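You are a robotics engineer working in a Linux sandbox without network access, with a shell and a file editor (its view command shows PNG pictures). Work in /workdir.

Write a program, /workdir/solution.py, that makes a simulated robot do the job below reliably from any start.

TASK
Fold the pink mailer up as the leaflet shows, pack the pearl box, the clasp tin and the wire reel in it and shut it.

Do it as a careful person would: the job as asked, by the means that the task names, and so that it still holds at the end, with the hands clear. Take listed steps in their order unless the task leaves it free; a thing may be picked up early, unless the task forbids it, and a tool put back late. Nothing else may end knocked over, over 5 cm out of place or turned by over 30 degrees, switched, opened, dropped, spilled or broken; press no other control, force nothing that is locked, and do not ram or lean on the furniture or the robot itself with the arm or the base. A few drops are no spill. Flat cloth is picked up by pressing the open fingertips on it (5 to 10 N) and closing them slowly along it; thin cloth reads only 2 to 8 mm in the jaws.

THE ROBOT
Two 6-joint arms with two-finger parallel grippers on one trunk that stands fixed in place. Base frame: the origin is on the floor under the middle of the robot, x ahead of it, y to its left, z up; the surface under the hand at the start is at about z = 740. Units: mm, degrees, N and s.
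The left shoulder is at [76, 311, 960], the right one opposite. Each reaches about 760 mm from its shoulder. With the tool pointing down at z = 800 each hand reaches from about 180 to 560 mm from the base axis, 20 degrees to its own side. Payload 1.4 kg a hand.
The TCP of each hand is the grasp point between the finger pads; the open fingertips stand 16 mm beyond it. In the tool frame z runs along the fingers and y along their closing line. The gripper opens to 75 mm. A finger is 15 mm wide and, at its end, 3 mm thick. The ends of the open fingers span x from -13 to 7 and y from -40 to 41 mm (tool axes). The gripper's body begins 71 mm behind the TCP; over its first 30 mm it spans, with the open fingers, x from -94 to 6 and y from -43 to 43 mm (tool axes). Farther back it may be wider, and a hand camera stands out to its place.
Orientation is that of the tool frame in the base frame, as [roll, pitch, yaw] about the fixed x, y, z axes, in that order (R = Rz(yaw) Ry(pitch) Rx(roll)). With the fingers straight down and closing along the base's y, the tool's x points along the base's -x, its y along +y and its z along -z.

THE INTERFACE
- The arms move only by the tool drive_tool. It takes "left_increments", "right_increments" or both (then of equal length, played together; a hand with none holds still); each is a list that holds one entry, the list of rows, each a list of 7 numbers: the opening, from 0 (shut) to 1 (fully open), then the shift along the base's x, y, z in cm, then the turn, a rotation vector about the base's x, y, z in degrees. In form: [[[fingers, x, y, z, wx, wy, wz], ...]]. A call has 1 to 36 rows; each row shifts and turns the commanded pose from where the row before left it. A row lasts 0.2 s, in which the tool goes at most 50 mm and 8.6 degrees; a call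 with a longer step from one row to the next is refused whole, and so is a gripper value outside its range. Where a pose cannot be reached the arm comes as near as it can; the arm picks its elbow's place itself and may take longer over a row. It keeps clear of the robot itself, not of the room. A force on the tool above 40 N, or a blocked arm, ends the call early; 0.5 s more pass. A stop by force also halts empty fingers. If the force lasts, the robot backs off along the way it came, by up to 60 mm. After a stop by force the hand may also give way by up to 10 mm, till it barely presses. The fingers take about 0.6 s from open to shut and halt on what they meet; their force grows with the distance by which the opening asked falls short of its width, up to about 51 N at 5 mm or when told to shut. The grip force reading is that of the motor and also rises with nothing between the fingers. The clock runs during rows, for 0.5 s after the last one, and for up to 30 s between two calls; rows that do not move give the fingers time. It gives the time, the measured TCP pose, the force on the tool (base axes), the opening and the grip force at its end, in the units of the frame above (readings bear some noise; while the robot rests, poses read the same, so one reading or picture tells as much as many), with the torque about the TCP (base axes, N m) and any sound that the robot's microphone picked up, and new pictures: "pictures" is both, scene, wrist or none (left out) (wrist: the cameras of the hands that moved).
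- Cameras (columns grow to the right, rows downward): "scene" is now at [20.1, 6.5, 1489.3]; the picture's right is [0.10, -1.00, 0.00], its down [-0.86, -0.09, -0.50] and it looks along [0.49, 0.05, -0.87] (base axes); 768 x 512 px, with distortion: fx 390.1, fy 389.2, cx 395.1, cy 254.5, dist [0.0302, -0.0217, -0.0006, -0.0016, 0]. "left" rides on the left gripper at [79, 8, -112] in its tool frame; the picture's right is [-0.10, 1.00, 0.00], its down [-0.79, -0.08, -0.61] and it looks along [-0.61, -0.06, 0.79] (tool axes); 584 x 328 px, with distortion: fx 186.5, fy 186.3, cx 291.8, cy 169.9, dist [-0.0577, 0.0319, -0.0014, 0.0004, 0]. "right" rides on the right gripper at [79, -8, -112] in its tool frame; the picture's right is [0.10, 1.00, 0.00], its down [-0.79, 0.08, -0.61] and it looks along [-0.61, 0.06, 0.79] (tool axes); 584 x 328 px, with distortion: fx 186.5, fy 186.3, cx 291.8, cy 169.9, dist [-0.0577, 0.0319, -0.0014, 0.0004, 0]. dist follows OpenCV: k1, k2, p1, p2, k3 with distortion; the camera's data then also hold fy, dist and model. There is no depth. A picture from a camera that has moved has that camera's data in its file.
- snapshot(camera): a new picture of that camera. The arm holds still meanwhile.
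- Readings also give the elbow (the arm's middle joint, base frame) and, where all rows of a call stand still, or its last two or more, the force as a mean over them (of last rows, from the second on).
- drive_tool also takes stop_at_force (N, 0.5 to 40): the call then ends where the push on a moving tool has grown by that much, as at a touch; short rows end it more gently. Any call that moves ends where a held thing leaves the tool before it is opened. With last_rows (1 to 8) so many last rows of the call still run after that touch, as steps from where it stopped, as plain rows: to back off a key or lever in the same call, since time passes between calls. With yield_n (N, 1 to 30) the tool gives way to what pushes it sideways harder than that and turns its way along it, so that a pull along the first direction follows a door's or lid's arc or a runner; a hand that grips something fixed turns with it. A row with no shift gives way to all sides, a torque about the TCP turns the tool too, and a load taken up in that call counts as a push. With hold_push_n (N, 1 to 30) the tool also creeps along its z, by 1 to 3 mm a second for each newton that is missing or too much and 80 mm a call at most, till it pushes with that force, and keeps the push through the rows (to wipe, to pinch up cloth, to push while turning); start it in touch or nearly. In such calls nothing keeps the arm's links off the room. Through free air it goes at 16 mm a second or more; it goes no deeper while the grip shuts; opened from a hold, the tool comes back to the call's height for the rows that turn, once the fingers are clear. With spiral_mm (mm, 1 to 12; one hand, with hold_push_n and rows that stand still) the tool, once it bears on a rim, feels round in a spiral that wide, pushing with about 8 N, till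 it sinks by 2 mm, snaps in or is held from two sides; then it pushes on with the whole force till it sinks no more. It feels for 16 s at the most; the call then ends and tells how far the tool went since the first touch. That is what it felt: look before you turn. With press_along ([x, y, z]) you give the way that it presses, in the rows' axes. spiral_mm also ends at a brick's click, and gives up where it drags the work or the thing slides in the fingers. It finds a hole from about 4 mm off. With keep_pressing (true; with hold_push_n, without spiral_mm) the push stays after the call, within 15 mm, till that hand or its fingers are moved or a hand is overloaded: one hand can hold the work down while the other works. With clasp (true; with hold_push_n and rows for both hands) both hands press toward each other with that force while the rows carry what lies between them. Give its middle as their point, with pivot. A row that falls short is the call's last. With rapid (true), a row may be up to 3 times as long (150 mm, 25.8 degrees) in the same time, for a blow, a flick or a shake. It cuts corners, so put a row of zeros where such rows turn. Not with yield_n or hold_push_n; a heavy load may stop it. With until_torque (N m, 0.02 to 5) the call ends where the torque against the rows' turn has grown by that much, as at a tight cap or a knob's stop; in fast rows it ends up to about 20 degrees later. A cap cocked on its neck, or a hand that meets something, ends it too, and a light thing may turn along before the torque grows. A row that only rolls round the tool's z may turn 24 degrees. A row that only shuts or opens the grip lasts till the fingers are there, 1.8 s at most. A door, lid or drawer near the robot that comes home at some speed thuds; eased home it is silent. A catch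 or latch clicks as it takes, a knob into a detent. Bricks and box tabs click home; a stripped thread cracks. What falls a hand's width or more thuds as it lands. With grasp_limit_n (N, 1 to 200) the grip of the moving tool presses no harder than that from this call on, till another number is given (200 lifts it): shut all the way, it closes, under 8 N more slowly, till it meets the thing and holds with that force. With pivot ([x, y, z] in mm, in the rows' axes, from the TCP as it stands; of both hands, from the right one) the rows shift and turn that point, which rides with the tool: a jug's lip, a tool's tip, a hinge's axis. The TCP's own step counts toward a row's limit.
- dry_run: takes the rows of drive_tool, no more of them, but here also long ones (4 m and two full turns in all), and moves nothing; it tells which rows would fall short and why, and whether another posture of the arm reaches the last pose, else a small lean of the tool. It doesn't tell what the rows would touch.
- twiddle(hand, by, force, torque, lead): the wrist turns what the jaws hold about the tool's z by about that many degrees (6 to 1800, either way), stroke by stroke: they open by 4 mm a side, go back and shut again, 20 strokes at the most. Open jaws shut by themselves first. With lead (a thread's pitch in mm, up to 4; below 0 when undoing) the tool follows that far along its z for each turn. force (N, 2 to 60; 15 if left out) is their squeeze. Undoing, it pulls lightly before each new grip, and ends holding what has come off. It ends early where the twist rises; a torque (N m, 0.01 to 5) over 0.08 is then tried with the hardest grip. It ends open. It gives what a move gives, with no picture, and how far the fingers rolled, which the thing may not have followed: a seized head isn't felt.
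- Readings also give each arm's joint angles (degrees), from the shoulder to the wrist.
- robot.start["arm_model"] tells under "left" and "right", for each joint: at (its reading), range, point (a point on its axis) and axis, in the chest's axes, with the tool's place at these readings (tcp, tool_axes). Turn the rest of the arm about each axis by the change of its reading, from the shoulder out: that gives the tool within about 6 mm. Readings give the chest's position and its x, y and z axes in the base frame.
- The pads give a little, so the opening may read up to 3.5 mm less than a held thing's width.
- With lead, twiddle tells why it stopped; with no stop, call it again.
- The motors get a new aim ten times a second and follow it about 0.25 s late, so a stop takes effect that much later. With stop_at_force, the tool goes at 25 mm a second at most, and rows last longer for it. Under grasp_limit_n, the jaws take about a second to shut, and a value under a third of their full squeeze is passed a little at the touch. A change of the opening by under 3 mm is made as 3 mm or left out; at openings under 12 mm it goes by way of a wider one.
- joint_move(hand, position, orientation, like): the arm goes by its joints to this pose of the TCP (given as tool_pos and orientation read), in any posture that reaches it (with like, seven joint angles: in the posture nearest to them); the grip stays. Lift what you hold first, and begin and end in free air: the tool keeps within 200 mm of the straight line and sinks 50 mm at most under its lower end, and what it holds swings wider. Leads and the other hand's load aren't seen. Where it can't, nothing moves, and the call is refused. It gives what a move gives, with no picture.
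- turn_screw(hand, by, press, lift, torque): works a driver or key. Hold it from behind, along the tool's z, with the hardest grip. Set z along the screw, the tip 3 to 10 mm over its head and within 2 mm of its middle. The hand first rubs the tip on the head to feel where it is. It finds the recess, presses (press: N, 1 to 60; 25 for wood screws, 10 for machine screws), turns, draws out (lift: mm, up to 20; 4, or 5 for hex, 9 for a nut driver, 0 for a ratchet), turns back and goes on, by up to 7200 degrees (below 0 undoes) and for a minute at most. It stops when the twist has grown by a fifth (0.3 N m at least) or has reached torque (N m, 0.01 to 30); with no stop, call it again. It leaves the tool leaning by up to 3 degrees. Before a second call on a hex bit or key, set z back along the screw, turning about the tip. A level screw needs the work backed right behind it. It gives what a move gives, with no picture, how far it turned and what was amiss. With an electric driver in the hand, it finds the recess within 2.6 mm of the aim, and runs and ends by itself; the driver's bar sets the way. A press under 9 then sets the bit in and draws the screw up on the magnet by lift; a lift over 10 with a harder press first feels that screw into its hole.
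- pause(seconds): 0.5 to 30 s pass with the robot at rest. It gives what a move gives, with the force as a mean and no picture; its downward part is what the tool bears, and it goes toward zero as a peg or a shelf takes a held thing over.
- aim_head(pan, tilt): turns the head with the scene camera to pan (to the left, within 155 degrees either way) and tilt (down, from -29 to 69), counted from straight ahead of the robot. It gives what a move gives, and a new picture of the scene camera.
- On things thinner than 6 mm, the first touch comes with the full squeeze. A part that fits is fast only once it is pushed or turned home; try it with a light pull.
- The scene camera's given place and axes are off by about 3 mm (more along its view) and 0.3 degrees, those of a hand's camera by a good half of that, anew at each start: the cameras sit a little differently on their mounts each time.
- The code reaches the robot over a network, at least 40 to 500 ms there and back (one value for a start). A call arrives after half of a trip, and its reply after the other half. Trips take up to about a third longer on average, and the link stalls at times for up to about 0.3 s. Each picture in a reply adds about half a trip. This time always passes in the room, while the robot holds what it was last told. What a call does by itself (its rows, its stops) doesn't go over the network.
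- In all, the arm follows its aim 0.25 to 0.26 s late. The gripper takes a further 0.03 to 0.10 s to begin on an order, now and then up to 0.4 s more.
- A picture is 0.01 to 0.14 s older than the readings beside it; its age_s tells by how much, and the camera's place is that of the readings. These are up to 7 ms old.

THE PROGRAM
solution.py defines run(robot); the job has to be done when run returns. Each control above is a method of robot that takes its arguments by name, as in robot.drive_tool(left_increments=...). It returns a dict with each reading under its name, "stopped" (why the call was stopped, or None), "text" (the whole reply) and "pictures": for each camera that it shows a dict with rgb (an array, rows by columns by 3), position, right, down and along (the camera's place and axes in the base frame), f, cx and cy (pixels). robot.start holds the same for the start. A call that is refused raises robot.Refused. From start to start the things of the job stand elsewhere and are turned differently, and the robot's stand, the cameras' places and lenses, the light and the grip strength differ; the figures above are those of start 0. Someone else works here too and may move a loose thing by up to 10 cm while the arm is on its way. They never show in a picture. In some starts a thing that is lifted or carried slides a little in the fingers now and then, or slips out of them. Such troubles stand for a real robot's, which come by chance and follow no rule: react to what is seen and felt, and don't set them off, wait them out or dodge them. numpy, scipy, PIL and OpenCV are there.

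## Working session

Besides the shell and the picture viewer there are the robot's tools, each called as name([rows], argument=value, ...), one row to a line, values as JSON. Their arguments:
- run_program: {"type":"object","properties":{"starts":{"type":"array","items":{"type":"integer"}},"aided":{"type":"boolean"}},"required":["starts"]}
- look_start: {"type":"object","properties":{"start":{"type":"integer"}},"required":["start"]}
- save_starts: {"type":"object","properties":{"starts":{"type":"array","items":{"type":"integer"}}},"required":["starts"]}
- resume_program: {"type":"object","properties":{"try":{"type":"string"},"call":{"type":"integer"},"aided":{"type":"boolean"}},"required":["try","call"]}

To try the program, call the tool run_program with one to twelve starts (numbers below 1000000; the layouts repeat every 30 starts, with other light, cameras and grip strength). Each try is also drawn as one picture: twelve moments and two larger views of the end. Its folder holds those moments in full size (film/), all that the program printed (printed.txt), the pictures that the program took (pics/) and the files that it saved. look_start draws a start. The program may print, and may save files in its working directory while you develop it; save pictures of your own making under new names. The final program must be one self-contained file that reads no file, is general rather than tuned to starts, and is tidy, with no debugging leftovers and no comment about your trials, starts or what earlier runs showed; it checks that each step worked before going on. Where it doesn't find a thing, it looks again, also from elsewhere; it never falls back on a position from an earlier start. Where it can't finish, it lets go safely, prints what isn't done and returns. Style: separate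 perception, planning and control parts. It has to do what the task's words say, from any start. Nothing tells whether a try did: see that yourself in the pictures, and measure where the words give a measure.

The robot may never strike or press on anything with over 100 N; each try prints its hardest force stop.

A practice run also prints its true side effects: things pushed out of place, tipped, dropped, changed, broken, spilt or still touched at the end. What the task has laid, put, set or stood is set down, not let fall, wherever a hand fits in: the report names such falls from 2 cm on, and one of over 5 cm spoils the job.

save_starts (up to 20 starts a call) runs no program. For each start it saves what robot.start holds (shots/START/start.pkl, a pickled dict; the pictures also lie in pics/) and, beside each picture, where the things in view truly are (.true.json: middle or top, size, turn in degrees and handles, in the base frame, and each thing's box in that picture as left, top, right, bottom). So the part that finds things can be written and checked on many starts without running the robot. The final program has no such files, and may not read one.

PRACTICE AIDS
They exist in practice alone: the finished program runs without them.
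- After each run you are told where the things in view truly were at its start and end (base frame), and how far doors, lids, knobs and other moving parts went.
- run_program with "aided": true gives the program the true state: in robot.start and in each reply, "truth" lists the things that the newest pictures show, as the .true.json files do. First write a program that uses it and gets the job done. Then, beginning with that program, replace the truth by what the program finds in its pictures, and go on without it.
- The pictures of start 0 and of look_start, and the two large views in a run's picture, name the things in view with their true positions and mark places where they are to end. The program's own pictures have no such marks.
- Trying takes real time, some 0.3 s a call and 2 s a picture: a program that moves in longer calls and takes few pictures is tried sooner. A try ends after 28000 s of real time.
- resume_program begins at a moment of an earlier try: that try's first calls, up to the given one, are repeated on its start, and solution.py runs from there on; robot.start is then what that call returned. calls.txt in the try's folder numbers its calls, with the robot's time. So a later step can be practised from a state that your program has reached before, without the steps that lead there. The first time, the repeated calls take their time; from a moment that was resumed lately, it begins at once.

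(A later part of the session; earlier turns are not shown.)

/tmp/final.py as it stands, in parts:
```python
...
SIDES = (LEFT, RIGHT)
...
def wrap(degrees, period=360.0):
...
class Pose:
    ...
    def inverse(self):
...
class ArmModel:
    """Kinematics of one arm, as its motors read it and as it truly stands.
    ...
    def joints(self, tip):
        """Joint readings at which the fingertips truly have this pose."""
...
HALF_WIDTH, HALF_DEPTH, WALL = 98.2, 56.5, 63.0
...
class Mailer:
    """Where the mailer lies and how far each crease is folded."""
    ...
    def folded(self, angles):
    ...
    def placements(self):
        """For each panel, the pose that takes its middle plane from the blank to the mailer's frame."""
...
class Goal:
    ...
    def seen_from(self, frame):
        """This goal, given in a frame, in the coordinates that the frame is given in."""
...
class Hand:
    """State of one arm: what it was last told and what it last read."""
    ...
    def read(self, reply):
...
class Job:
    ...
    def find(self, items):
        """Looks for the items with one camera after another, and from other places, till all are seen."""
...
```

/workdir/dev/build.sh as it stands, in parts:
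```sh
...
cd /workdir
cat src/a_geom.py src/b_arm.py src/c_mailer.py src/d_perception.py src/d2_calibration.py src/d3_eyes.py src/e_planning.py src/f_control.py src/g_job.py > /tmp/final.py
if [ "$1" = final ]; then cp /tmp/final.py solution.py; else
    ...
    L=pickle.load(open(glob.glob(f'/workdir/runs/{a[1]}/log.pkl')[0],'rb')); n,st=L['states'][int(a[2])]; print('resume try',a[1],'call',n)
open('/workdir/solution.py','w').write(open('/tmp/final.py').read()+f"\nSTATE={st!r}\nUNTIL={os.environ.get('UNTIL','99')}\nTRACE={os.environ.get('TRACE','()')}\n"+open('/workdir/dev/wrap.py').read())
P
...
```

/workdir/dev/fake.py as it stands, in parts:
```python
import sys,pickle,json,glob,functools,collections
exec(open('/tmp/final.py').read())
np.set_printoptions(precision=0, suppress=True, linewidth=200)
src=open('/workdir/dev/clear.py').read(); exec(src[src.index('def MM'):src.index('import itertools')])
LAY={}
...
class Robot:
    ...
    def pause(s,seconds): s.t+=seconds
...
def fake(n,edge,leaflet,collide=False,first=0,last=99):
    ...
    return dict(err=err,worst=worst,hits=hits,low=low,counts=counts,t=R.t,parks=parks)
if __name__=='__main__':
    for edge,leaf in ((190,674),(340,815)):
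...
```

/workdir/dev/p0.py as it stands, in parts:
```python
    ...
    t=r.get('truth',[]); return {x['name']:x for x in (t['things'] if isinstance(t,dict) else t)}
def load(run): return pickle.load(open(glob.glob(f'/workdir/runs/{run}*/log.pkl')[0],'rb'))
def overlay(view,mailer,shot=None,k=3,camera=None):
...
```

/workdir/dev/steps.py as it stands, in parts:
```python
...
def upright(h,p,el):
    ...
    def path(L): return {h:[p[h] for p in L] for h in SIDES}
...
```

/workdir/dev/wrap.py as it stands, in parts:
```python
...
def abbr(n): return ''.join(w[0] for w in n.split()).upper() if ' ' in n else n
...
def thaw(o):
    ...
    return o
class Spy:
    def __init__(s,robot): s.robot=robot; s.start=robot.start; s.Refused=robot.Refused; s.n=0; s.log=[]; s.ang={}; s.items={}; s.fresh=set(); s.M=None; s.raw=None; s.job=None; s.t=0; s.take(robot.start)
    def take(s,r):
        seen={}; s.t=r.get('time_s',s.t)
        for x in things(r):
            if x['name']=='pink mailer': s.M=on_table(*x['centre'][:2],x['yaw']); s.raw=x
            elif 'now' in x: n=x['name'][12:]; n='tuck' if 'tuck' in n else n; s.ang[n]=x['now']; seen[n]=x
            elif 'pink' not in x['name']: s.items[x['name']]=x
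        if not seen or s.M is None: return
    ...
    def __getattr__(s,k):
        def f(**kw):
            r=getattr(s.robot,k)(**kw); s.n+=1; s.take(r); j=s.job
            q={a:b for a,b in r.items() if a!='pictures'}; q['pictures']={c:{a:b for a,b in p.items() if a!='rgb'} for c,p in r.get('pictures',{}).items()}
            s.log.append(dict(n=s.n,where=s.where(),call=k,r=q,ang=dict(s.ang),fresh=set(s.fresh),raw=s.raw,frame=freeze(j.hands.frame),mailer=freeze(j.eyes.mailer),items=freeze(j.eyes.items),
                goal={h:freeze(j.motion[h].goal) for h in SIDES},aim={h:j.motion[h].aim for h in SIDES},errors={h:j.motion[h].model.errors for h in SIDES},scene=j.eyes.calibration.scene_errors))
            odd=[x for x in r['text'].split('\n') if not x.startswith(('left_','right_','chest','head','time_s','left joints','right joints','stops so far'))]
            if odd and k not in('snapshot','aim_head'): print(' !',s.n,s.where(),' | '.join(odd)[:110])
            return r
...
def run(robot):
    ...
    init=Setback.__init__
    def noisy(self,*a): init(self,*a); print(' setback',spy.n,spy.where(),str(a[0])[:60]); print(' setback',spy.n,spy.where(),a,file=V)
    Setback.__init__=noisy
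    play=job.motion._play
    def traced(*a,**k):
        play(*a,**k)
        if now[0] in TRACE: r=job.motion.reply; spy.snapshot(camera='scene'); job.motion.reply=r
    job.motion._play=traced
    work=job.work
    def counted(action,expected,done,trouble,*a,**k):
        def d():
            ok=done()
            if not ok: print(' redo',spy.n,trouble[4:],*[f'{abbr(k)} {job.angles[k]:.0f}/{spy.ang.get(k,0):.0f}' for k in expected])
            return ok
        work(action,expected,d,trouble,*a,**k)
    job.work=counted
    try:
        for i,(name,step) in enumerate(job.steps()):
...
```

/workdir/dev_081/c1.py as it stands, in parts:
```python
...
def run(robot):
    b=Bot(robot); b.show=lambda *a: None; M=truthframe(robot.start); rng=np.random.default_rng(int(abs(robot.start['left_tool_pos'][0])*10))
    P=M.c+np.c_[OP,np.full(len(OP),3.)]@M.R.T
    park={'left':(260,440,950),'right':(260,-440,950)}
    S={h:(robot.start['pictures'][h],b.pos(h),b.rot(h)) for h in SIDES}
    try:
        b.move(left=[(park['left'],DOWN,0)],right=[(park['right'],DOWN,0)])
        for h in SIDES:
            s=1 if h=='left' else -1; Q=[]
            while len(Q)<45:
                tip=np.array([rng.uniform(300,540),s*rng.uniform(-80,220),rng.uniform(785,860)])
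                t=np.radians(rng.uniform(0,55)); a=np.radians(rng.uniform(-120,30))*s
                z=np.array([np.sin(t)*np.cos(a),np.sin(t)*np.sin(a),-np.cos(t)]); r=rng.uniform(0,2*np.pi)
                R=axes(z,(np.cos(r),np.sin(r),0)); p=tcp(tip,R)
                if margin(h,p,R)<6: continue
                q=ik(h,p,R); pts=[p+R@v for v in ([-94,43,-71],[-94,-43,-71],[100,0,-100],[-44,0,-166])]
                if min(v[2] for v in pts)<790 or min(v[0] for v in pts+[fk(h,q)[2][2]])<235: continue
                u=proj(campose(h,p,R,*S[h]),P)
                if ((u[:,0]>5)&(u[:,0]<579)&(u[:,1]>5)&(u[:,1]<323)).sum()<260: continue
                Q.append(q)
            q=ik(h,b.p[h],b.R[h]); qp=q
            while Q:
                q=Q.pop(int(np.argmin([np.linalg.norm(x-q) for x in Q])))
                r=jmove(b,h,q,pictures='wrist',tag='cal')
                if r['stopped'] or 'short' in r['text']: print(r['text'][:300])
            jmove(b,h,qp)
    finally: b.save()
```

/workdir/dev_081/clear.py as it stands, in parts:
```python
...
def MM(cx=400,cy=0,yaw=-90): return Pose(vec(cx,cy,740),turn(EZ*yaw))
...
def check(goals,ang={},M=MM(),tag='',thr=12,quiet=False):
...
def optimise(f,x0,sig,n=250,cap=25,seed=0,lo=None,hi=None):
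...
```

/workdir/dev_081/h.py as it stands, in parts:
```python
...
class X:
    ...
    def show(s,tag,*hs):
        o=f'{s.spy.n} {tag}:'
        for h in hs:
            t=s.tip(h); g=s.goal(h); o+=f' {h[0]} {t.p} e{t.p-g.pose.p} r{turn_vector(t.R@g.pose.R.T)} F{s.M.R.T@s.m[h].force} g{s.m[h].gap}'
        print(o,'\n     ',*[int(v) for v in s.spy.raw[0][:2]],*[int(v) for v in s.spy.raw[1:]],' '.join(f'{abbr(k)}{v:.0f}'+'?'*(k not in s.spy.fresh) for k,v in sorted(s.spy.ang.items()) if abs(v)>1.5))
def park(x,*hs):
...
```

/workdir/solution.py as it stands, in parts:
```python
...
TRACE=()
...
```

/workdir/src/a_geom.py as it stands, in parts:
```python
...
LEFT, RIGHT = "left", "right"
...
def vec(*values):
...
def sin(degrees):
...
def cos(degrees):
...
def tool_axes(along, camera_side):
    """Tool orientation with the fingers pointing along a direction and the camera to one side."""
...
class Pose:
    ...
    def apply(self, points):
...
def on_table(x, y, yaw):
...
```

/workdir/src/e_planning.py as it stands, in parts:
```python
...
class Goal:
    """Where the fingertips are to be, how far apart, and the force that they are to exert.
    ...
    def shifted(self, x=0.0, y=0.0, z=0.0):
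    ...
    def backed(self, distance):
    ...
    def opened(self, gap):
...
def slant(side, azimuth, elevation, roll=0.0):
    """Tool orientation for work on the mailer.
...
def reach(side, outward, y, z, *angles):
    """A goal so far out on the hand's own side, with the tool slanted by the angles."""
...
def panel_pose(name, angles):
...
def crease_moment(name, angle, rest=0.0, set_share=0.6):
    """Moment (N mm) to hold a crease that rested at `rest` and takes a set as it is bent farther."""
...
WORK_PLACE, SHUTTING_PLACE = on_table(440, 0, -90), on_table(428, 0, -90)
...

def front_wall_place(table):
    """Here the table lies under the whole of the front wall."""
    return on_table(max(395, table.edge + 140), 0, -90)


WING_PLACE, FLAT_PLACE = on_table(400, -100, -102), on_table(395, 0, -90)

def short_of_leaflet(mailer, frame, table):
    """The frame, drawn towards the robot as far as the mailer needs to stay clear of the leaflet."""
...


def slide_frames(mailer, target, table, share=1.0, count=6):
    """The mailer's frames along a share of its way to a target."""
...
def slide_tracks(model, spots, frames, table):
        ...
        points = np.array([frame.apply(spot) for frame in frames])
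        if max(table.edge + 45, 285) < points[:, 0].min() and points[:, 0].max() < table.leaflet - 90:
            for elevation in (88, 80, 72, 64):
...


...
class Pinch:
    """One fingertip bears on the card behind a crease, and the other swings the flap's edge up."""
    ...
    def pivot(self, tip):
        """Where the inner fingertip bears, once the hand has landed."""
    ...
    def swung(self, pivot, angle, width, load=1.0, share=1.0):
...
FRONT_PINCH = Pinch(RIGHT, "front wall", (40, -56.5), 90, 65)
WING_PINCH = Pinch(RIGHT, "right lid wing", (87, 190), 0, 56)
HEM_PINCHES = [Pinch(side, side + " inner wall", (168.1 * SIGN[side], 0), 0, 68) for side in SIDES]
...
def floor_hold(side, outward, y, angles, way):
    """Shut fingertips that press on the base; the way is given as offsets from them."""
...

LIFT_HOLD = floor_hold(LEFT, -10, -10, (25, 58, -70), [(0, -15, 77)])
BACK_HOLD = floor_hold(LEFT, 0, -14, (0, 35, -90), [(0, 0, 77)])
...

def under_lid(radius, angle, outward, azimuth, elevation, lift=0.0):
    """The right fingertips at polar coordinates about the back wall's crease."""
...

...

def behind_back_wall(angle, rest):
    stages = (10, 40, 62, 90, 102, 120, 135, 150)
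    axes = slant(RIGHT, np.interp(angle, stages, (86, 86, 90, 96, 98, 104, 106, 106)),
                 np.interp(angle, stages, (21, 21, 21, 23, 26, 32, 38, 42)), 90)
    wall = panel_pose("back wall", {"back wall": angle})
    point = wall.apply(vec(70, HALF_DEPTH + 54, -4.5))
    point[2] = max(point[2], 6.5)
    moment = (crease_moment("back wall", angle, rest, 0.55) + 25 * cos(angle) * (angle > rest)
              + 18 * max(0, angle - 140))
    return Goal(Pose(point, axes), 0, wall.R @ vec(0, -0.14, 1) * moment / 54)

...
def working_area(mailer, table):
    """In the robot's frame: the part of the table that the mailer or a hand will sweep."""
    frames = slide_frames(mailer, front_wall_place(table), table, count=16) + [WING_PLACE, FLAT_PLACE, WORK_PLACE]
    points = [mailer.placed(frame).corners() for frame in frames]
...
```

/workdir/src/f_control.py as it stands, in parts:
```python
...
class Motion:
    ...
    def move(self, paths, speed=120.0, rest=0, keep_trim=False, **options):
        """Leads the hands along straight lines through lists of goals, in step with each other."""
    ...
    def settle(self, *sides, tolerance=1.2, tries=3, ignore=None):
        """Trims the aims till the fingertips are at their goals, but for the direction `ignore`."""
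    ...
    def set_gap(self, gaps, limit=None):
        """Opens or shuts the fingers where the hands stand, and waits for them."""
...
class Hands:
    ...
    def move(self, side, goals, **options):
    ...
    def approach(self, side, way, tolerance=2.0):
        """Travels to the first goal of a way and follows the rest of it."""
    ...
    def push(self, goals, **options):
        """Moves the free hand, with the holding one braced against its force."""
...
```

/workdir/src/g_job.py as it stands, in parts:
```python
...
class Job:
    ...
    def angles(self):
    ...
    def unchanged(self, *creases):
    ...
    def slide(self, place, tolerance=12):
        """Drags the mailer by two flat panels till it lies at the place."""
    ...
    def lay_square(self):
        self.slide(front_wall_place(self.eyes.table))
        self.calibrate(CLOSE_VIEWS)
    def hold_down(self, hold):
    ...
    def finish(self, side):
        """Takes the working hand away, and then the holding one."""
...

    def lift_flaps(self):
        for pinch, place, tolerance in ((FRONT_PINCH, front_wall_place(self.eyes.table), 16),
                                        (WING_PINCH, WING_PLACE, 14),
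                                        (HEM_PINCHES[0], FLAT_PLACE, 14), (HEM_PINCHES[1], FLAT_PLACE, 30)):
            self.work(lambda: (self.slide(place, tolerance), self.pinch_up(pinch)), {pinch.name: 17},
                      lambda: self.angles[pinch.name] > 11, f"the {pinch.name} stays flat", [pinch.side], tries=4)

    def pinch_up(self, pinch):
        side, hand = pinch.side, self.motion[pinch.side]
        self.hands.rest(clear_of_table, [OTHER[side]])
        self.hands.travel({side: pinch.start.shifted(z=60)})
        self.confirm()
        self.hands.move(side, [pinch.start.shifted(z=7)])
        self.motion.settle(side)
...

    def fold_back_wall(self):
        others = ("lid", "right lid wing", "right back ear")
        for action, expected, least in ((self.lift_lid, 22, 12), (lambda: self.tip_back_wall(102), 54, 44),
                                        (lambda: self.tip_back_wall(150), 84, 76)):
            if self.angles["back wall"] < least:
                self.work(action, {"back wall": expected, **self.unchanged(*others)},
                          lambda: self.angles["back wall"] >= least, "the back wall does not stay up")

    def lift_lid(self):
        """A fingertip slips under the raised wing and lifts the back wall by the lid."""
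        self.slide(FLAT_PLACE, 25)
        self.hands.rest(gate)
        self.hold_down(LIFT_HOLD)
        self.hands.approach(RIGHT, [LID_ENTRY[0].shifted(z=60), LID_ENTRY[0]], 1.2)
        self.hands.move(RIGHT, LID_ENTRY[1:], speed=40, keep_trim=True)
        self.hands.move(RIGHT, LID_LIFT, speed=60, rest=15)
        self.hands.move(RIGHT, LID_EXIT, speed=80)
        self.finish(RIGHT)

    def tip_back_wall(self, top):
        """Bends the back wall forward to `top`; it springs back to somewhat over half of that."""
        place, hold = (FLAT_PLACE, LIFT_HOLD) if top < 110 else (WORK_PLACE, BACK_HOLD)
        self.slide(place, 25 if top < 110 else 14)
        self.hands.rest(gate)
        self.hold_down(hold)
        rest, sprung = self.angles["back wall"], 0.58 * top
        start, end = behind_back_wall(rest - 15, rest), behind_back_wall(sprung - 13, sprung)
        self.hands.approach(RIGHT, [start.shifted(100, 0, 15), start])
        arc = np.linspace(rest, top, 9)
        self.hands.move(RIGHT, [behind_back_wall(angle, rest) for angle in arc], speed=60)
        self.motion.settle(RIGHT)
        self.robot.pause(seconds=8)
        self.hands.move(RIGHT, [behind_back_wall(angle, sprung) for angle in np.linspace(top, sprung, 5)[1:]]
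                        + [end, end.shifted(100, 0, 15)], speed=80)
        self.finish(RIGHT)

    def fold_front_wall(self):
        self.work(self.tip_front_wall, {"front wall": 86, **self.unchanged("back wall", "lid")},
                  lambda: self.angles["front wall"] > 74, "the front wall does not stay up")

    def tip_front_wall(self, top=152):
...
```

run_program(starts=[8,0], aided=true)

```text
start 8: the program ran to its end; ended at 453 s after 201 calls; force stops 0; side effects: none; picture: runs/084_start8/film.png
truly, at the start (base frame, mm): pink mailer middle [394.0, -21.0, 741.0], turned -88.0 degrees; pearl box middle [666.0, 266.0, 748.0], turned 91.0 degrees; pink mailer inside top [398.0, -21.0, 743.0], turned -88.0 degrees; clasp tin middle [423.0, 296.0, 748.0], turned 148.0 degrees; wire reel middle [491.0, -398.0, 748.0], turned 29.0 degrees; pink mailer right wall top middle [400.0, -186.0, 741.0], turned to 0.0 degrees (shut 90.0, open 0.0); pink mailer right outer wall middle [399.0, -151.0, 741.0], turned to -0.0 degrees (shut 90.0, open 0.0); pink mailer right front ear middle [312.0, -144.0, 741.0], turned to -0.0 degrees (shut 90.0, open 0.0); pink mailer right inner wall middle [402.0, -220.0, 741.0], turned to 0.0 degrees (shut 90.0, open 0.0); pink mailer left front ear middle [303.0, 95.0, 741.0], turned to -0.0 degrees (shut 90.0, open 0.0); pink mailer left outer wall middle [389.0, 109.0, 741.0], turned to -0.0 degrees (shut 90.0, open 0.0); pink mailer left wall top middle [387.0, 144.0, 741.0], turned to 0.0 degrees (shut 90.0, open 0.0); pink mailer right back ear middle [485.0, -138.0, 741.0], turned to 0.0 degrees (shut 90.0, open 0.0); pink mailer left inner wall middle [386.0, 178.0, 741.0], turned to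 0.0 degrees (shut 90.0, open 0.0); pink mailer front wall middle [306.0, -25.0, 741.0], turned to 0.0 degrees (shut 90.0, open 0.0); pink mailer left back ear middle [476.0, 102.0, 741.0], turned to 0.0 degrees (shut 90.0, open 0.0)
truly, at the end (base frame, mm): pink mailer middle [401.0, -10.0, 742.0], turned -91.0 degrees; pearl box middle [612.0, 396.0, 748.0], turned -176.0 degrees; pink mailer inside top [405.0, -10.0, 743.0], turned -91.0 degrees; clasp tin middle [423.0, 436.0, 748.0], turned 170.0 degrees; wire reel middle [481.0, -439.0, 748.0], turned 23.0 degrees; pink mailer right inner wall middle [399.0, -207.0, 751.0], turned to 18.8 degrees (shut 90.0, open 0.0); pink mailer left inner wall middle [403.0, 188.0, 752.0], turned to 19.0 degrees (shut 90.0, open 0.0); pink mailer right wall top middle [399.0, -175.0, 742.0], turned to -0.4 degrees (shut 90.0, open 0.0); pink mailer left wall top middle [402.0, 155.0, 742.0], turned to -0.1 degrees (shut 90.0, open 0.0); pink mailer right outer wall middle [399.0, -140.0, 742.0], turned to 0.1 degrees (shut 90.0, open 0.0); pink mailer left outer wall middle [402.0, 120.0, 742.0], turned to 0.0 degrees (shut 90.0, open 0.0); pink mailer right front ear middle [314.0, -129.0, 750.0], turned to 0.1 degrees (shut 90.0, open 0.0); pink mailer left front ear middle [316.0, 111.0, 750.0], turned to 0.0 degrees (shut 90.0, open 0.0); pink mailer right back ear middle [486.0, -131.0, 742.0], turned to 0.0 degrees (shut 90.0, open 0.0); pink mailer left back ear middle [488.0, 109.0, 742.0], turned to 0.1 degrees (shut 90.0, open 0.0); pink mailer right lid wing middle [574.0, -117.0, 755.0], turned to 36.6 degrees (shut 90.0, open 0.0)
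truly, parts that move: pink mailer right wall top turns from 90 (shut) to 0 (open) degrees: 0 at the start, -0.5 to 3.3 on the way, -0.4 at the end; pink mailer right outer wall turns from 90 (shut) to 0 (open) degrees: -0 at the start, -0.1 to 0.2 on the way, 0.1 at the end; pink mailer right front ear turns from 90 (shut) to 0 (open) degrees: -0 at the start, -0 to 0.1 on the way, 0.1 at the end; pink mailer right inner wall turns from 90 (shut) to 0 (open) degrees: 0 at the start, -0.1 to 41.1 on the way, 18.8 at the end; pink mailer left front ear turns from 90 (shut) to 0 (open) degrees: -0 at the start, -0 to -0 on the way, 0 at the end; pink mailer left outer wall turns from 90 (shut) to 0 (open) degrees: -0 at the start, -0.1 to 0.3 on the way, 0 at the end; pink mailer left wall top turns from 90 (shut) to 0 (open) degrees: 0 at the start, -0.1 to 0.9 on the way, -0.1 at the end; pink mailer right back ear turns from 90 (shut) to 0 (open) degrees: 0 at the start, 0 to 0.4 on the way, 0 at the end
 redo 167 back wall does not stay up BW -0/0 lid 1/0 RLW 36/35 RBE 0/0
 redo 183 back wall does not stay up BW -1/0 lid 1/0 RLW 36/36 RBE -0/0
 redo 201 back wall does not stay up BW -0/0 lid 0/0 RLW 37/37 RBE 0/0
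FAILED step 4 201 Failure('the back wall does not stay up')
calls 201 t 452 cpu 27

start 0: the program ran to its end; ended at 500 s after 228 calls; force stops 0; side effects: none; picture: runs/084_start0/film.png
truly, at the start (base frame, mm): pink mailer middle [439.0, -56.0, 741.0], turned -143.0 degrees; pearl box middle [451.0, 373.0, 748.0], turned -125.0 degrees; pink mailer inside top [441.0, -59.0, 743.0], turned -143.0 degrees; clasp tin middle [552.0, 259.0, 748.0], turned -92.0 degrees; wire reel middle [483.0, -372.0, 748.0], turned -82.0 degrees; pink mailer right outer wall middle [335.0, -135.0, 741.0], turned to -0.0 degrees (shut 90.0, open 0.0); pink mailer right front ear middle [291.0, -60.0, 741.0], turned to -0.0 degrees (shut 90.0, open 0.0); pink mailer right wall top middle [308.0, -156.0, 741.0], turned to -0.0 degrees (shut 90.0, open 0.0); pink mailer right inner wall middle [281.0, -177.0, 741.0], turned to -0.0 degrees (shut 90.0, open 0.0); pink mailer right back ear middle [396.0, -198.0, 741.0], turned to 0.0 degrees (shut 90.0, open 0.0); pink mailer front wall middle [385.0, 13.0, 741.0], turned to 0.0 degrees (shut 90.0, open 0.0); pink mailer back wall middle [492.0, -126.0, 741.0], turned to -0.0 degrees (shut 90.0, open 0.0); pink mailer right lid wing middle [457.0, -262.0, 741.0], turned to 0.0 degrees (shut 90.0, open 0.0); pink mailer lid middle [545.0, -195.0, 741.0], turned to -0.0 degrees (shut 90.0, open 0.0); pink mailer left front ear middle [481.0, 86.0, 741.0], turned to -0.0 degrees (shut 90.0, open 0.0); pink mailer left outer wall middle [542.0, 23.0, 741.0], turned to -0.0 degrees (shut 90.0, open 0.0)
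truly, at the end (base frame, mm): pink mailer middle [399.0, -2.0, 742.0], turned -90.0 degrees; pearl box middle [442.0, 434.0, 748.0], turned -160.0 degrees; pink mailer inside top [403.0, -2.0, 743.0], turned -90.0 degrees; clasp tin middle [559.0, 415.0, 748.0], turned -73.0 degrees; wire reel middle [474.0, -437.0, 748.0], turned -91.0 degrees; pink mailer left inner wall middle [399.0, 196.0, 751.0], turned to 17.9 degrees (shut 90.0, open 0.0); pink mailer right inner wall middle [400.0, -200.0, 750.0], turned to 16.2 degrees (shut 90.0, open 0.0); pink mailer left wall top middle [399.0, 163.0, 742.0], turned to 0.1 degrees (shut 90.0, open 0.0); pink mailer right wall top middle [400.0, -167.0, 742.0], turned to -0.0 degrees (shut 90.0, open 0.0); pink mailer left outer wall middle [399.0, 128.0, 742.0], turned to 0.0 degrees (shut 90.0, open 0.0); pink mailer right outer wall middle [399.0, -132.0, 742.0], turned to 0.0 degrees (shut 90.0, open 0.0); pink mailer left front ear middle [313.0, 118.0, 748.0], turned to 0.0 degrees (shut 90.0, open 0.0); pink mailer right front ear middle [314.0, -122.0, 748.0], turned to 0.1 degrees (shut 90.0, open 0.0); pink mailer left back ear middle [485.0, 118.0, 742.0], turned to 0.0 degrees (shut 90.0, open 0.0); pink mailer right back ear middle [486.0, -122.0, 742.0], turned to 0.0 degrees (shut 90.0, open 0.0); pink mailer right lid wing middle [574.0, -107.0, 755.0], turned to 34.9 degrees (shut 90.0, open 0.0)
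truly, parts that move: pink mailer right outer wall turns from 90 (shut) to 0 (open) degrees: -0 at the start, -0.2 to 0.4 on the way, 0 at the end; pink mailer right front ear turns from 90 (shut) to 0 (open) degrees: -0 at the start, -0 to 0.1 on the way, 0.1 at the end; pink mailer right wall top turns from 90 (shut) to 0 (open) degrees: -0 at the start, -0 to 6.1 on the way, -0 at the end; pink mailer right inner wall turns from 90 (shut) to 0 (open) degrees: -0 at the start, -0 to 37.2 on the way, 16.2 at the end; pink mailer right back ear turns from 90 (shut) to 0 (open) degrees: 0 at the start, -0.1 to 0.2 on the way, 0 at the end; pink mailer front wall turns from 90 (shut) to 0 (open) degrees: 0 at the start, -0.2 to 12.5 on the way, 12.5 at the end; pink mailer back wall turns from 90 (shut) to 0 (open) degrees: -0 at the start, -0.1 to 0.3 on the way, 0 at the end; pink mailer right lid wing turns from 90 (shut) to 0 (open) degrees: 0 at the start, 0 to 43.8 on the way, 34.9 at the end
 redo 185 back wall does not stay up BW -2/1 lid 2/-1 RLW 32/32 RBE 0/0
 redo 207 back wall does not stay up BW -1/0 lid 2/0 RLW 34/34 RBE -0/0
 redo 228 back wall does not stay up BW -2/0 lid 2/0 RLW 35/35 RBE -0/0
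FAILED step 4 228 Failure('the back wall does not stay up')
calls 228 t 499 cpu 32
```

```bash
cd /workdir; cat > dev/v.py <<'E'
import sys,glob,pickle,json
src=open('/tmp/final.py').read(); exec(src); w=open('/workdir/dev/wrap.py').read(); exec(w[:w.index('class Spy')])
def load(run): return pickle.load(open(glob.glob(f'/workdir/runs/{run}*/log.pkl')[0],'rb'))
def hand_of(e,h):
    H=Hand(h,e['r']); H.model.errors=e['errors'][h]; H.aim=e['aim'][h]; return H
def show(run,a,b,sides='lr',keys=None):
    prev=None
    for e in load(run)['log']:
        if not a<=e['n']<=b: continue
        F=thaw(e['frame']); o=f"{e['n']} {e['where'][:9]}"
        if 'left_tool_pos' in e['r']:
            for h in SIDES:
                if h[0] not in sides: continue
                H=hand_of(e,h); t=F.inverse()@H.tip; g=thaw(e['goal'][h]).seen_from(F.inverse())
                o+=f" {h[0]}{t.p} e{t.p-g.pose.p} F{F.R.T@H.force} g{H.gap:.0f}"
        if 'scene' in e['r']['pictures'] and e['raw']:
            o+=f" => {[int(v) for v in e['raw']['centre'][:2]]} {e['raw']['yaw']:.0f} t{e['raw']['tilt']} "+' '.join(f'{abbr(k)}{v:.0f}'+'?'*(k not in e['fresh']) for k,v in sorted(e['ang'].items()) if (abbr(k) in keys if keys else abs(v)>2))
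        if e['call']=='snapshot' and 'scene' not in e['r']['pictures']: continue
        import re; o=re.sub(r'\s+',' ',o).replace('[ ','[').replace('.','').replace('-0','0')
        if e['call']=='snapshot' and prev: prev+=o[o.find(' =>'):] if '=>' in o else ''
        else:
            if prev: print(prev)
            prev=o
    print(prev)
if __name__=='__main__':
    a=sys.argv; show(a[1],int(a[2]),int(a[3]),a[4] if len(a)>4 else 'lr',a[5].split(',') if len(a)>5 else None)
E
cat runs/084_start8/verbose.txt; python3 dev/v.py 084_start8 150 168 r; ls runs/084_start8/pics | tail -12 | tr '\n' ' '
```

```text
-- 0 finding the mailer and the three things 0 0.0
10 calibrate [394. -18.] -87 d[0. 3.] 1 t0
-- 1 clearing the space for the blank 12 33.8
-- 2 laying the blank square 55 112.3
67 slide [395.   4.] -90 d[-4.  2.] 0 t0
78 calibrate [395.   4.] -90 d[-4.  2.] 0 t0
-- 3 lifting the flaps off the table 79 173.3
88 lift_flaps [383.   4.] -91 d[-3.  2.] 1 t0 FW 14/16
98 slide [398. -87.] -103 d[-3.  2.] 0 t0
108 lift_flaps [399. -87.] -102 d[-3.  2.] 1 t0 RLW 21/20
118 slide [394.  -8.] -90 d[-4.  2.] 1 t0
130 lift_flaps [395.  -7.] -91 d[-3.  2.] 0 t0 LIW 19/19
143 lift_flaps [396.  -7.] -91 d[-3.  2.] 0 t0 RIW 20/19
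-- 4 folding the back wall up 143 317.9
167 fold_back_wall [396.  -7.] -91 d[-3.  2.] 0 t0 BW -0/0 lid 1/0 RLW 36/35 RBE 0/0
183 fold_back_wall [397.  -7.] -90 d[-3.  2.] 1 t0 BW -1/0 lid 1/0 RLW 36/36 RBE -0/0
201 fold_back_wall [397.  -8.] -90 d[-4.  2.] 1 t0 BW -0/0 lid 0/0 RLW 37/37 RBE 0/0
150 hold_down r[191 -4 189] e[-3 0 -1] F[1 0 1] g0
151 hold_down r[191 -4 189] e[-3 0 -1] F[0 1 1] g0
152 hold_down r[191 -4 189] e[-3 0 -1] F[1 0 1] g0
153 lift_lid r[157 190 70] e[-3 1 1] F[1 4 0] g0
154 lift_lid r[157 191 7] e[-3 2 -2] F[-1 3 -1] g0
155 lift_lid r[159 189 6] e[-1 -1 -3] F[0 -2 1] g0
156 lift_lid r[160 187 7] e[0 -2 -2] F[-1 -6 3] g0
157 lift_lid r[161 190 13] e[1 1 3] F[0 0 0] g0
158 lift_lid r[119 191 9] e[5 2 0] F[-1 -3 2] g0
159 lift_lid r[87 109 94] e[-5 -6 8] F[1 0 0] g0
160 lift_lid r[178 162 44] e[-2 1 1] F[3 5 -2] g0
161 finish r[191 -3 190] e[-2 1 0] F[0 0 1] g0
162 finish r[192 -3 190] e[-2 1 0] F[-1 -1 -1] g0
163 finish r[191 -3 190] e[-2 1 0] F[1 -1 0] g0
164 finish r[191 -3 190] e[-2 1 0] F[0 -1 0] g0 => [399, -9] -91 t0 FW16 LIW19 RIW19 RLW35
168 hold_down r[191 -4 190] e[-2 1 0] F[1 -1 1] g0
213_left.json 213_left.png 214_right.json 214_right.png 216_scene.json 216_scene.png 231_scene.json 231_scene.png 232_left.json 232_left.png 233_right.json 233_right.png 
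```

```bash
cd /workdir; sed -n '1,3p;150,156p' runs/084_start8/calls.txt | cut -c1-150; ls runs/084_start8/pics | head -20 | tr '\n' ' '; python3 - <<'E'
s=open('/workdir/dev/wrap.py').read()
s=s.replace("    work=job.work\n","""    move=job.motion.move
    def split(paths,rest=0,**k):
        n=max(len(p) for p in paths.values())
        if now[0] not in TRACE or n<3: return move(paths,rest=rest,**k)
        for i in range(n): move({h:[p[min(i,len(p)-1)]] for h,p in paths.items()},rest=rest*(i==n-1),**k)
    job.motion.move=split
    work=job.work
""").replace("        work(action,expected,d,trouble,*a,**k)","        if TRACE: k['tries']=1\n        work(action,expected,d,trouble,*a,**k)")
open('/workdir/dev/wrap.py','w').write(s)
E
TRACE='(4,)' UNTIL=4 sh dev/build.sh dev 084_start8 4
```

```text
1 1.1 s aim_head
2 5.5 s drive_tool
3 5.7 s snapshot
150 332.6 s drive_tool
151 333.7 s drive_tool
152 335.2 s drive_tool
153 340.3 s drive_tool
154 341.8 s drive_tool
155 342.9 s drive_tool
156 343.9 s drive_tool
000_left.json 000_left.png 000_right.json 000_right.png 000_scene.json 000_scene.png 001_scene.json 001_scene.png 003_scene.json 003_scene.png 004_left.json 004_left.png 004_right.json 004_right.png 006_left.json 006_left.png 006_right.json 006_right.png 007_left.json 007_left.png resume try 084_start8 call 143
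2062 /tmp/final.py
```

resume_program(try="084_start8", call=143, aided=true)

```text
start 8: the program ran to its end; ended at 382 s after 56 calls; force stops 0; side effects: none; picture: runs/085_start8/film.png
truly, at the start (base frame, mm): pink mailer middle [394.0, -21.0, 741.0], turned -88.0 degrees; pearl box middle [666.0, 266.0, 748.0], turned 91.0 degrees; pink mailer inside top [398.0, -21.0, 743.0], turned -88.0 degrees; clasp tin middle [423.0, 296.0, 748.0], turned 148.0 degrees; wire reel middle [491.0, -398.0, 748.0], turned 29.0 degrees; pink mailer right wall top middle [400.0, -186.0, 741.0], turned to 0.0 degrees (shut 90.0, open 0.0); pink mailer right outer wall middle [399.0, -151.0, 741.0], turned to -0.0 degrees (shut 90.0, open 0.0); pink mailer right front ear middle [312.0, -144.0, 741.0], turned to -0.0 degrees (shut 90.0, open 0.0); pink mailer right inner wall middle [402.0, -220.0, 741.0], turned to 0.0 degrees (shut 90.0, open 0.0); pink mailer left front ear middle [303.0, 95.0, 741.0], turned to -0.0 degrees (shut 90.0, open 0.0); pink mailer left outer wall middle [389.0, 109.0, 741.0], turned to -0.0 degrees (shut 90.0, open 0.0); pink mailer left wall top middle [387.0, 144.0, 741.0], turned to 0.0 degrees (shut 90.0, open 0.0); pink mailer right back ear middle [485.0, -138.0, 741.0], turned to 0.0 degrees (shut 90.0, open 0.0); pink mailer left inner wall middle [386.0, 178.0, 741.0], turned to 0.0 degrees (shut 90.0, open 0.0); pink mailer front wall middle [306.0, -25.0, 741.0], turned to 0.0 degrees (shut 90.0, open 0.0); pink mailer left back ear middle [476.0, 102.0, 741.0], turned to 0.0 degrees (shut 90.0, open 0.0)
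truly, at the end (base frame, mm): pink mailer middle [399.0, -9.0, 741.0], turned -91.0 degrees; pearl box middle [612.0, 396.0, 748.0], turned -176.0 degrees; pink mailer inside top [403.0, -9.0, 743.0], turned -91.0 degrees; clasp tin middle [423.0, 436.0, 748.0], turned 170.0 degrees; wire reel middle [481.0, -439.0, 748.0], turned 23.0 degrees; pink mailer right inner wall middle [397.0, -207.0, 752.0], turned to 18.8 degrees (shut 90.0, open 0.0); pink mailer left inner wall middle [401.0, 188.0, 752.0], turned to 19.0 degrees (shut 90.0, open 0.0); pink mailer right wall top middle [397.0, -174.0, 742.0], turned to -0.4 degrees (shut 90.0, open 0.0); pink mailer left wall top middle [401.0, 156.0, 742.0], turned to -0.1 degrees (shut 90.0, open 0.0); pink mailer right outer wall middle [397.0, -139.0, 742.0], turned to 0.2 degrees (shut 90.0, open 0.0); pink mailer left outer wall middle [401.0, 121.0, 742.0], turned to 0.0 degrees (shut 90.0, open 0.0); pink mailer right front ear middle [312.0, -128.0, 750.0], turned to 0.1 degrees (shut 90.0, open 0.0); pink mailer left front ear middle [315.0, 112.0, 750.0], turned to 0.0 degrees (shut 90.0, open 0.0); pink mailer right back ear middle [484.0, -130.0, 742.0], turned to 0.0 degrees (shut 90.0, open 0.0); pink mailer left back ear middle [487.0, 110.0, 742.0], turned to 0.1 degrees (shut 90.0, open 0.0); pink mailer right lid wing middle [572.0, -117.0, 755.0], turned to 36.5 degrees (shut 90.0, open 0.0)
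truly, parts that move: pink mailer right wall top turns from 90 (shut) to 0 (open) degrees: 0 at the start, -0.5 to 3.3 on the way, -0.4 at the end; pink mailer right outer wall turns from 90 (shut) to 0 (open) degrees: -0 at the start, -0.1 to 0.3 on the way, 0.2 at the end; pink mailer right front ear turns from 90 (shut) to 0 (open) degrees: -0 at the start, -0 to 0.1 on the way, 0.1 at the end; pink mailer right inner wall turns from 90 (shut) to 0 (open) degrees: 0 at the start, -0.1 to 41.1 on the way, 18.8 at the end; pink mailer left front ear turns from 90 (shut) to 0 (open) degrees: -0 at the start, -0 to -0 on the way, 0 at the end; pink mailer left outer wall turns from 90 (shut) to 0 (open) degrees: -0 at the start, -0.1 to 0.3 on the way, 0 at the end; pink mailer left wall top turns from 90 (shut) to 0 (open) degrees: 0 at the start, -0.1 to 0.9 on the way, -0.1 at the end; pink mailer right back ear turns from 90 (shut) to 0 (open) degrees: 0 at the start, 0 to 0.4 on the way, 0 at the end
 redo 199 back wall does not stay up BW -0/0 lid 0/0 RLW 37/36 RBE 0/0
FAILED step 4 199 Failure('the back wall does not stay up')
calls 199 t 380 cpu 3
```

```bash
cd /workdir; python3 dev/v.py 085 160 192 r BW,lid,RLW,RBE; ls runs/085_start8/pics | tr '\n' ' ' | sed 's/[0-9]*_[a-z]*.json//g'; head -3 runs/085_start8/calls.txt; tail -1 runs/085_start8/calls.txt
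```

```text
160 hold_down => [399, -9] -91 t0 BW0 lid0? RBE0 RLW20?
161 lift_lid r[158 190 70] e[-2 1 1] F[0 1 -1] g0 => [399, -9] -91 t0 BW0 lid0 RBE0 RLW20
163 lift_lid r[158 191 7] e[-2 2 -2] F[2 5 -3] g0 => [399, -9] -91 t0 BW0 lid0 RBE0 RLW20
165 lift_lid r[158 189 6] e[-2 -1 -4] F[0 -1 0] g0 => [399, -9] -91 t0 BW0 lid0 RBE0 RLW20
167 lift_lid r[162 187 7] e[2 -2 -2] F[0 -3 2] g0 => [399, -9] -91 t0 BW0 lid0 RBE0 RLW20
169 lift_lid r[160 187 9] e[0 -2 0] F[0 -1 0] g0 => [399, -9] -91 t0 BW0 lid0 RBE0 RLW20
171 lift_lid r[119 191 10] e[5 2 1] F[-1 0 2] g0 => [399, -9] -91 t0 BW0 lid0 RBE0 RLW27
173 lift_lid r[112 189 26] e[4 2 -3] F[-1 -3 2] g0 => [399, -9] -91 t0 BW2 lid1 RBE0 RLW38
175 lift_lid r[108 180 50] e[8 7 -3] F[-2 -4 4] g0 => [399, -9] -91 t0 BW10 lid6 RBE0 RLW48
177 lift_lid r[98 154 68] e[4 6 0] F[-2 -5 5] g0 => [399, -9] -91 t0 BW10 lid6 RBE0 RLW76
179 lift_lid r[87 123 83] e[-5 -6 7] F[0 0 0] g0 => [399, -9] -91 t0 BW0 lid0 RBE0 RLW36
181 lift_lid r[88 108 94] e[-4 -7 9] F[0 0 0] g0 => [399, -9] -91 t0 BW0 lid0 RBE0 RLW36
183 lift_lid r[89 127 80] e[-3 -2 3] F[1 0 0] g0 => [399, -9] -91 t0 BW0 lid0 RBE0 RLW36
185 lift_lid r[94 155 54] e[-2 -1 0] F[1 4 -1] g0 => [399, -9] -91 t0 BW0 lid0 RBE0 RLW36
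187 lift_lid r[176 161 44] e[-4 1 1] F[3 6 -3] g0 => [399, -9] -91 t0 BW0 lid0 RBE0 RLW36
189 finish r[191 -6 190] e[-3 -2 0] F[0 -1 3] g0 => [399, -9] -91 t0 BW0 lid0? RBE0 RLW36?
191 finish r[191 -6 189] e[-2 -2 -1] F[-1 0 1] g0 => [399, -9] -91 t0 BW0 lid0? RBE0 RLW36?
 178_right.png  180_scene.png  182_scene.png  184_scene.png  185_scene.png  187_scene.png  189_scene.png  191_scene.png  193_scene.png  195_scene.png  197_scene.png  199_scene.png  201_scene.png  203_scene.png  205_scene.png  207_scene.png  209_scene.png  211_scene.png  213_scene.png  215_scene.png  217_scene.png  219_scene.png  221_scene.png  223_scene.png  225_scene.png  227_scene.png  229_scene.png  231_scene.png  232_scene.png  233_left.png  234_right.png 1 1.1 s aim_head
2 5.5 s drive_tool
3 5.7 s snapshot
199 381.9 s snapshot
```

```bash
cd /workdir; cat > /tmp/o1.py <<'E'
import sys; sys.path.insert(0,'/workdir/dev')
from fake import *
exec(src[src.index('import itertools'):])
BASE={'front wall':15,'left inner wall':18,'right inner wall':18}
def wg(th,b,phi,cam,gap=0,d=34,a=188):
    P=panel_pose('right lid wing',{'back wall':th,'right lid wing':b})
    return Goal(P@Pose(vec(87+d,a,0),tool_axes(vec(-cos(phi),-sin(phi),0),cam*vec(sin(phi),-cos(phi),0))),gap)
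def f(x,y,yaw,phi,b0,b1,b2,az,el,roll,cam=1,quiet=True):
    M=MM(x,y,yaw); H=reach(LEFT,-10,-10,3,az,el,roll); out=[]
    for th,b,gap,back in ((0,b0,26,45),(0,b0,26,0),(25,(b0+b1)/2,0,0),(50,b1,0,0),(75,(b1+b2)/2,0,0),(102,b2,0,0),(55,5,24,40)):
        out.append(check({RIGHT:wg(th,b,phi,cam,gap).backed(back),LEFT:H},{**BASE,'back wall':th,'right lid wing':b},M,tag=f'{th}',quiet=quiet))
    return out
if __name__=='__main__':
    for cam in (1,-1):
        for x in (370,455):
            print(cam,x); optimise(lambda *p: f(x,*p,cam=cam),[-40,-120,15,28,18,10,25,58,-70],[25,6,6,3,6,6,12,6,15],n=70,cap=20,lo=[-120,-135,-10,25,-10,-15,-30,45,-100],hi=[60,-95,45,36,40,40,90,80,30])
E
time python3 /tmp/o1.py; python3 - <<'E'
import sys; sys.path.insert(0,'/workdir/dev')
from fake import *
print(fake(15,340,820,last=3)['worst'][('pinch_up','r')])
for x in (365,395,430,480):
    for p in (FRONT_PINCH,*HEM_PINCHES):
        m=ArmModel(p.side); M=MM(x,0,-90); piv=p.pivot(p.start.pose)
        print(x,p.name,[m.joints(M@g.pose) for g in (p.hover,p.swung(piv,44,68))])
E
```

```text
1 370
[-89, -123, 12, 31, 22, -11, 7, 51, -79] [(-1, 'r.finger-right lid wing'), (-1, 'r.finger-right lid wing'), (-1, 'r.finger-right lid wing'), (-1, 'r.finger-right lid wing'), (16, 'r.body-table'), (16, 'r.joint')]
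1 455
[3, -125, 15, 36, 2, -15, -9, 56, -100] [(-1, 'r.finger-right lid wing'), (-1, 'r.finger-right lid wing'), (-1, 'r.finger-right lid wing'), (-1, 'r.finger-right lid wing'), (16, 'r.finger-right lid wing'), (21, 'r.body-table')]
-1 370
[-120, -113, 25, 25, 6, 9, 38, 55, -48] [(-15, 'r.joint'), (-13, 'r.joint'), (-2, 'r.finger-right lid wing'), (-2, 'r.finger-right lid wing'), (-2, 'r.finger-right lid wing'), (-2, 'r.finger-right lid wing')]
-1 455
[-116, -108, 20, 25, 8, -10, 7, 47, -9] [(-22, 'r.joint'), (-22, 'r.joint'), (-8, 'r.joint'), (-1, 'r.finger-right lid wing'), (-1, 'r.finger-right lid wing'), (-1, 'r.finger-right lid wing')]
(-21, (25, 89, 13, 104, 50, -64))
365 front wall [array([ 46.,  14., 125.,  22.,  73., -41.]), array([ 33.,  55.,  83.,  64.,  47., -56.])]
365 left inner wall [array([ 20.,  11., 129.,  19.,  97.,  19.]), array([ 40.,  42., 106.,  40., 135.,  35.])]
365 right inner wall [array([ 20.,  11., 129.,  19.,  97.,  19.]), array([ 40.,  42., 106.,  40., 135.,  35.])]
395 front wall [array([ 42.,  19., 119.,  25.,  72., -45.]), array([ 31.,  60.,  71.,  71.,  48., -59.])]
395 left inner wall [array([ 18.,  16., 122.,  20.,  97.,  17.]), array([ 37.,  45., 100.,  40., 135.,  31.])]
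395 right inner wall [array([ 18.,  16., 122.,  20.,  97.,  17.]), array([ 37.,  45., 100.,  40., 135.,  31.])]
430 front wall [array([ 39.,  24., 111.,  29.,  71., -49.]), array([ 29.,  69.,  54.,  82.,  49., -61.])]
430 left inner wall [array([ 16.,  22., 114.,  23.,  96.,  15.]), array([ 34.,  50.,  92.,  42., 136.,  27.])]
430 right inner wall [array([ 16.,  22., 114.,  23.,  96.,  15.]), array([ 34.,  50.,  92.,  42., 136.,  27.])]
480 front wall [array([ 34.,  32.,  99.,  35.,  70., -53.]), array([ 26.,  89.,  14., 104.,  50., -65.])]
480 left inner wall [array([ 14.,  31., 100.,  28.,  95.,  13.]), array([ 31.,  57.,  77.,  45., 136.,  22.])]
480 right inner wall [array([ 14.,  31., 100.,  28.,  95.,  13.]), array([ 31.,  57.,  77.,  45., 136.,  22.])]
real	0m50.091s
user	0m49.785s
sys	0m0.071s
```

```bash
cd /workdir; python3 - <<'E'
def sub(f,a,b):
    s=open(f).read(); assert s.count(a)==1,(f,a,s.count(a)); open(f,'w').write(s.replace(a,b))
def cut(f,a,b,new=''):
    s=open(f).read(); i=s.index(a); j=s.index(b,i); open(f,'w').write(s[:i]+new+s[j:])
P='src/e_planning.py'; J='src/g_job.py'
cut(P,'def front_wall_place','def short_of_leaflet','''def square_place(table):
    """Where the blank lies for lifting its front wall and side walls."""
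    return on_table(max(395, table.edge + 80), 0, -90)


def lifting_place(table):
    """Where the right hand can take the lid by its wing."""
    x = max(400, table.edge + 115)
    return on_table(x, x - 455, -124)


''')
sub(P,"max(table.edge + 45, 285)","max(table.edge + 28, 280)")
sub(P,"LIFT_HOLD = floor_hold(LEFT, -10, -10, (25, 58, -70), [(0, -15, 77)])","LIFT_HOLD = floor_hold(LEFT, -15, -12, (5, 53, -85), [(0, -15, 77)])")
cut(P,'def under_lid','def behind_back_wall','''def lifting(wall, wing=None, gap=0.0, rest=None):
    """The right jaws on the lid's wing, which they bend back flat as they raise the back wall.

    They push through the lid's crease, so that only the wall's crease is bent.
    """
    wing = np.interp(wall, (0, 50, 102), (31, 12, -15)) if wing is None else wing
    poses = Mailer(None).folded({"back wall": wall, "right lid wing": wing}).placements()
    jaws = poses["right lid wing"] @ Pose(vec(121, 188, 0),
                                          tool_axes(-vec(cos(14), sin(14), 0), vec(sin(14), -cos(14), 0)))
    moment = 0 if rest is None else crease_moment("back wall", wall + 8, rest) + 25 * cos(wall)
    return Goal(jaws, gap, poses["lid"].R[:, 2] * moment / WALL,
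                jaws.inverse().apply(poses["lid"].apply(vec(50, HALF_DEPTH + WALL, 0))))


''')
cut(P,'    stages = (10, 40, 62','    wall = panel_pose("back wall", {"back wall": angle})','''    stages = (40, 62, 90, 102, 120, 135, 150)
    axes = slant(RIGHT, np.interp(angle, stages, (86, 90, 96, 98, 104, 106, 106)),
                 np.interp(angle, stages, (21, 21, 23, 26, 32, 38, 42)), 90)
''')
sub(P,'''    point = wall.apply(vec(70, HALF_DEPTH + 54, -4.5))
    point[2] = max(point[2], 6.5)
''','')
sub(P,"return Goal(Pose(point, axes), 0, wall.R @ vec(0, -0.14, 1) * moment / 54)","return Goal(Pose(wall.apply(vec(70, HALF_DEPTH + 54, -4.5)), axes), 0, wall.R @ vec(0, -0.14, 1) * moment / 54)")
sub(P,"slide_frames(mailer, front_wall_place(table), table, count=16) + [WING_PLACE, FLAT_PLACE, WORK_PLACE]","slide_frames(mailer, square_place(table), table, count=16) + [lifting_place(table), WORK_PLACE]")
sub(P,'Pinch(RIGHT, "right lid wing", (87, 190), 0, 56)','Pinch(RIGHT, "right lid wing", (87, 190), 0, 66)')
sub(J,"self.slide(front_wall_place(self.eyes.table))","self.slide(square_place(self.eyes.table))")
cut(J,'    def lift_flaps','    def pinch_up','''    def lift_flaps(self):
        for pinch in (FRONT_PINCH, *HEM_PINCHES):
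            self.lift_flap(pinch, square_place(self.eyes.table), 18 if pinch is FRONT_PINCH else 30)

    def lift_flap(self, pinch, place, tolerance):
        def action():
            self.slide(place, tolerance)
            self.pinch_up(pinch)

        self.work(action, {pinch.name: 17}, lambda: self.angles[pinch.name] > 12,
                  f"the {pinch.name} stays flat", [pinch.side], tries=4)

''')
cut(J,'    def fold_back_wall','    def fold_front_wall','''    def fold_back_wall(self):
        self.work(self.lift_back_wall, {"back wall": 52, "lid": 3, "right lid wing": 0},
                  lambda: self.angles["back wall"] > 38, "the back wall does not rise")
        self.work(self.tip_back_wall, {"back wall": 84, "lid": 0, **self.unchanged("right lid wing", "right back ear")},
                  lambda: self.angles["back wall"] > 76, "the back wall does not stay up")

    def lift_back_wall(self, top=102):
        """Raises the back wall by the lid's wing, far enough for a finger to get behind it."""
        place = lifting_place(self.eyes.table)
        if self.angles["back wall"] < 8 and self.angles["right lid wing"] < 12:
            self.lift_flap(WING_PINCH, place, 14)
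        self.slide(place, 30)
        self.hands.rest(clear_of_table)
        self.hold_down(LIFT_HOLD)
        rest, sprung = max(0, self.angles["back wall"]), 0.55 * top
        start = lifting(rest, max(self.angles["right lid wing"] + 8, 31 - rest), 26)
        self.hands.approach(RIGHT, [start.shifted(45, 0, 60), start.shifted(40, 0, 3)], 1.5)
        self.hands.move(RIGHT, [start], speed=50, keep_trim=True)
        self.motion.set_gap({RIGHT: 0}, limit=200)
        self.hands.push([lifting(angle, rest=rest) for angle in np.linspace(rest, top, 10)[1:]], speed=70)
        self.motion.settle(RIGHT, tolerance=2)
        self.robot.pause(seconds=5)
        free = lifting(sprung, 0, 24)
        self.hands.push([lifting(angle, -12, rest=sprung) for angle in (90, 75)]
                        + [free.opened(0), free, free.backed(50)], speed=70)
        self.finish(RIGHT)

    def tip_back_wall(self, top=150):
        """Bends the back wall far forward, from where it springs back upright."""
        self.slide(WORK_PLACE, 14)
        self.hands.rest(gate)
        self.hold_down(BACK_HOLD)
        rest = self.angles["back wall"]
        start, end = behind_back_wall(rest - 13, rest), behind_back_wall(75, 88)
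        self.hands.approach(RIGHT, [start.shifted(95, -5, 15), start])
        self.hands.move(RIGHT, [behind_back_wall(angle, rest) for angle in np.linspace(rest, top, 10)], speed=60)
        self.motion.settle(RIGHT)
        self.robot.pause(seconds=8)
        self.hands.move(RIGHT, [behind_back_wall(angle, 88) for angle in (135, 120, 105, 90)]
                        + [end, end.shifted(100, 0, 15)], speed=80)
        self.finish(RIGHT)

''')
E
sh dev/build.sh dev; cat > /tmp/f1.py <<'E'
import sys; sys.path.insert(0,'/workdir/dev')
from fake import *
for n,edge,leaf in ((8,190,674),(0,290,770),(15,340,815)):
    r=fake(n,edge,leaf,True,last=4); print(edge,r['err'],r['counts'],r['t'],r['parks'])
    print(' joints',[(k,v) for k,v in r['worst'].items() if v[0]<8])
    print(' hits',[(k,v) for k,v in r['hits'].items() if v[0]<12 and 'camx' not in k[1]])
E
python3 /tmp/f1.py
```

```text
2074 /tmp/final.py
190  Counter({'calls': 101, 'drags': 3}) 308.8 [('pearl', 600, 400), ('clasp', 420, 440), ('wire ', 500, -440)]
 joints [(('pinch_up', 'r'), (6, (19, 74, 43, 82, 132, 52))), (('tip_back_wall', 'r'), (-7, (-3, 84, 27, 83, 22, -17)))]
 hits []
290  Counter({'calls': 101, 'drags': 3}) 307.40000000000003 [('pearl', 460, 440), ('clasp', 560, 420), ('wire ', 480, -440)]
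 joints [(('pinch_up', 'r'), (-21, (19, 88, 13, 97, 133, 52))), (('tip_back_wall', 'r'), (-7, (-3, 84, 27, 83, 22, -17)))]
 hits []
340  Counter({'calls': 101, 'drags': 3}) 306.4 [('pearl', 480, 440), ('clasp', 500, 540), ('wire ', 540, -440)]
 joints [(('pinch_up', 'r'), (-21, (19, 85, 13, 82, 122, 49))), (('tip_back_wall', 'r'), (-7, (-3, 84, 27, 83, 22, -17)))]
 hits []
```

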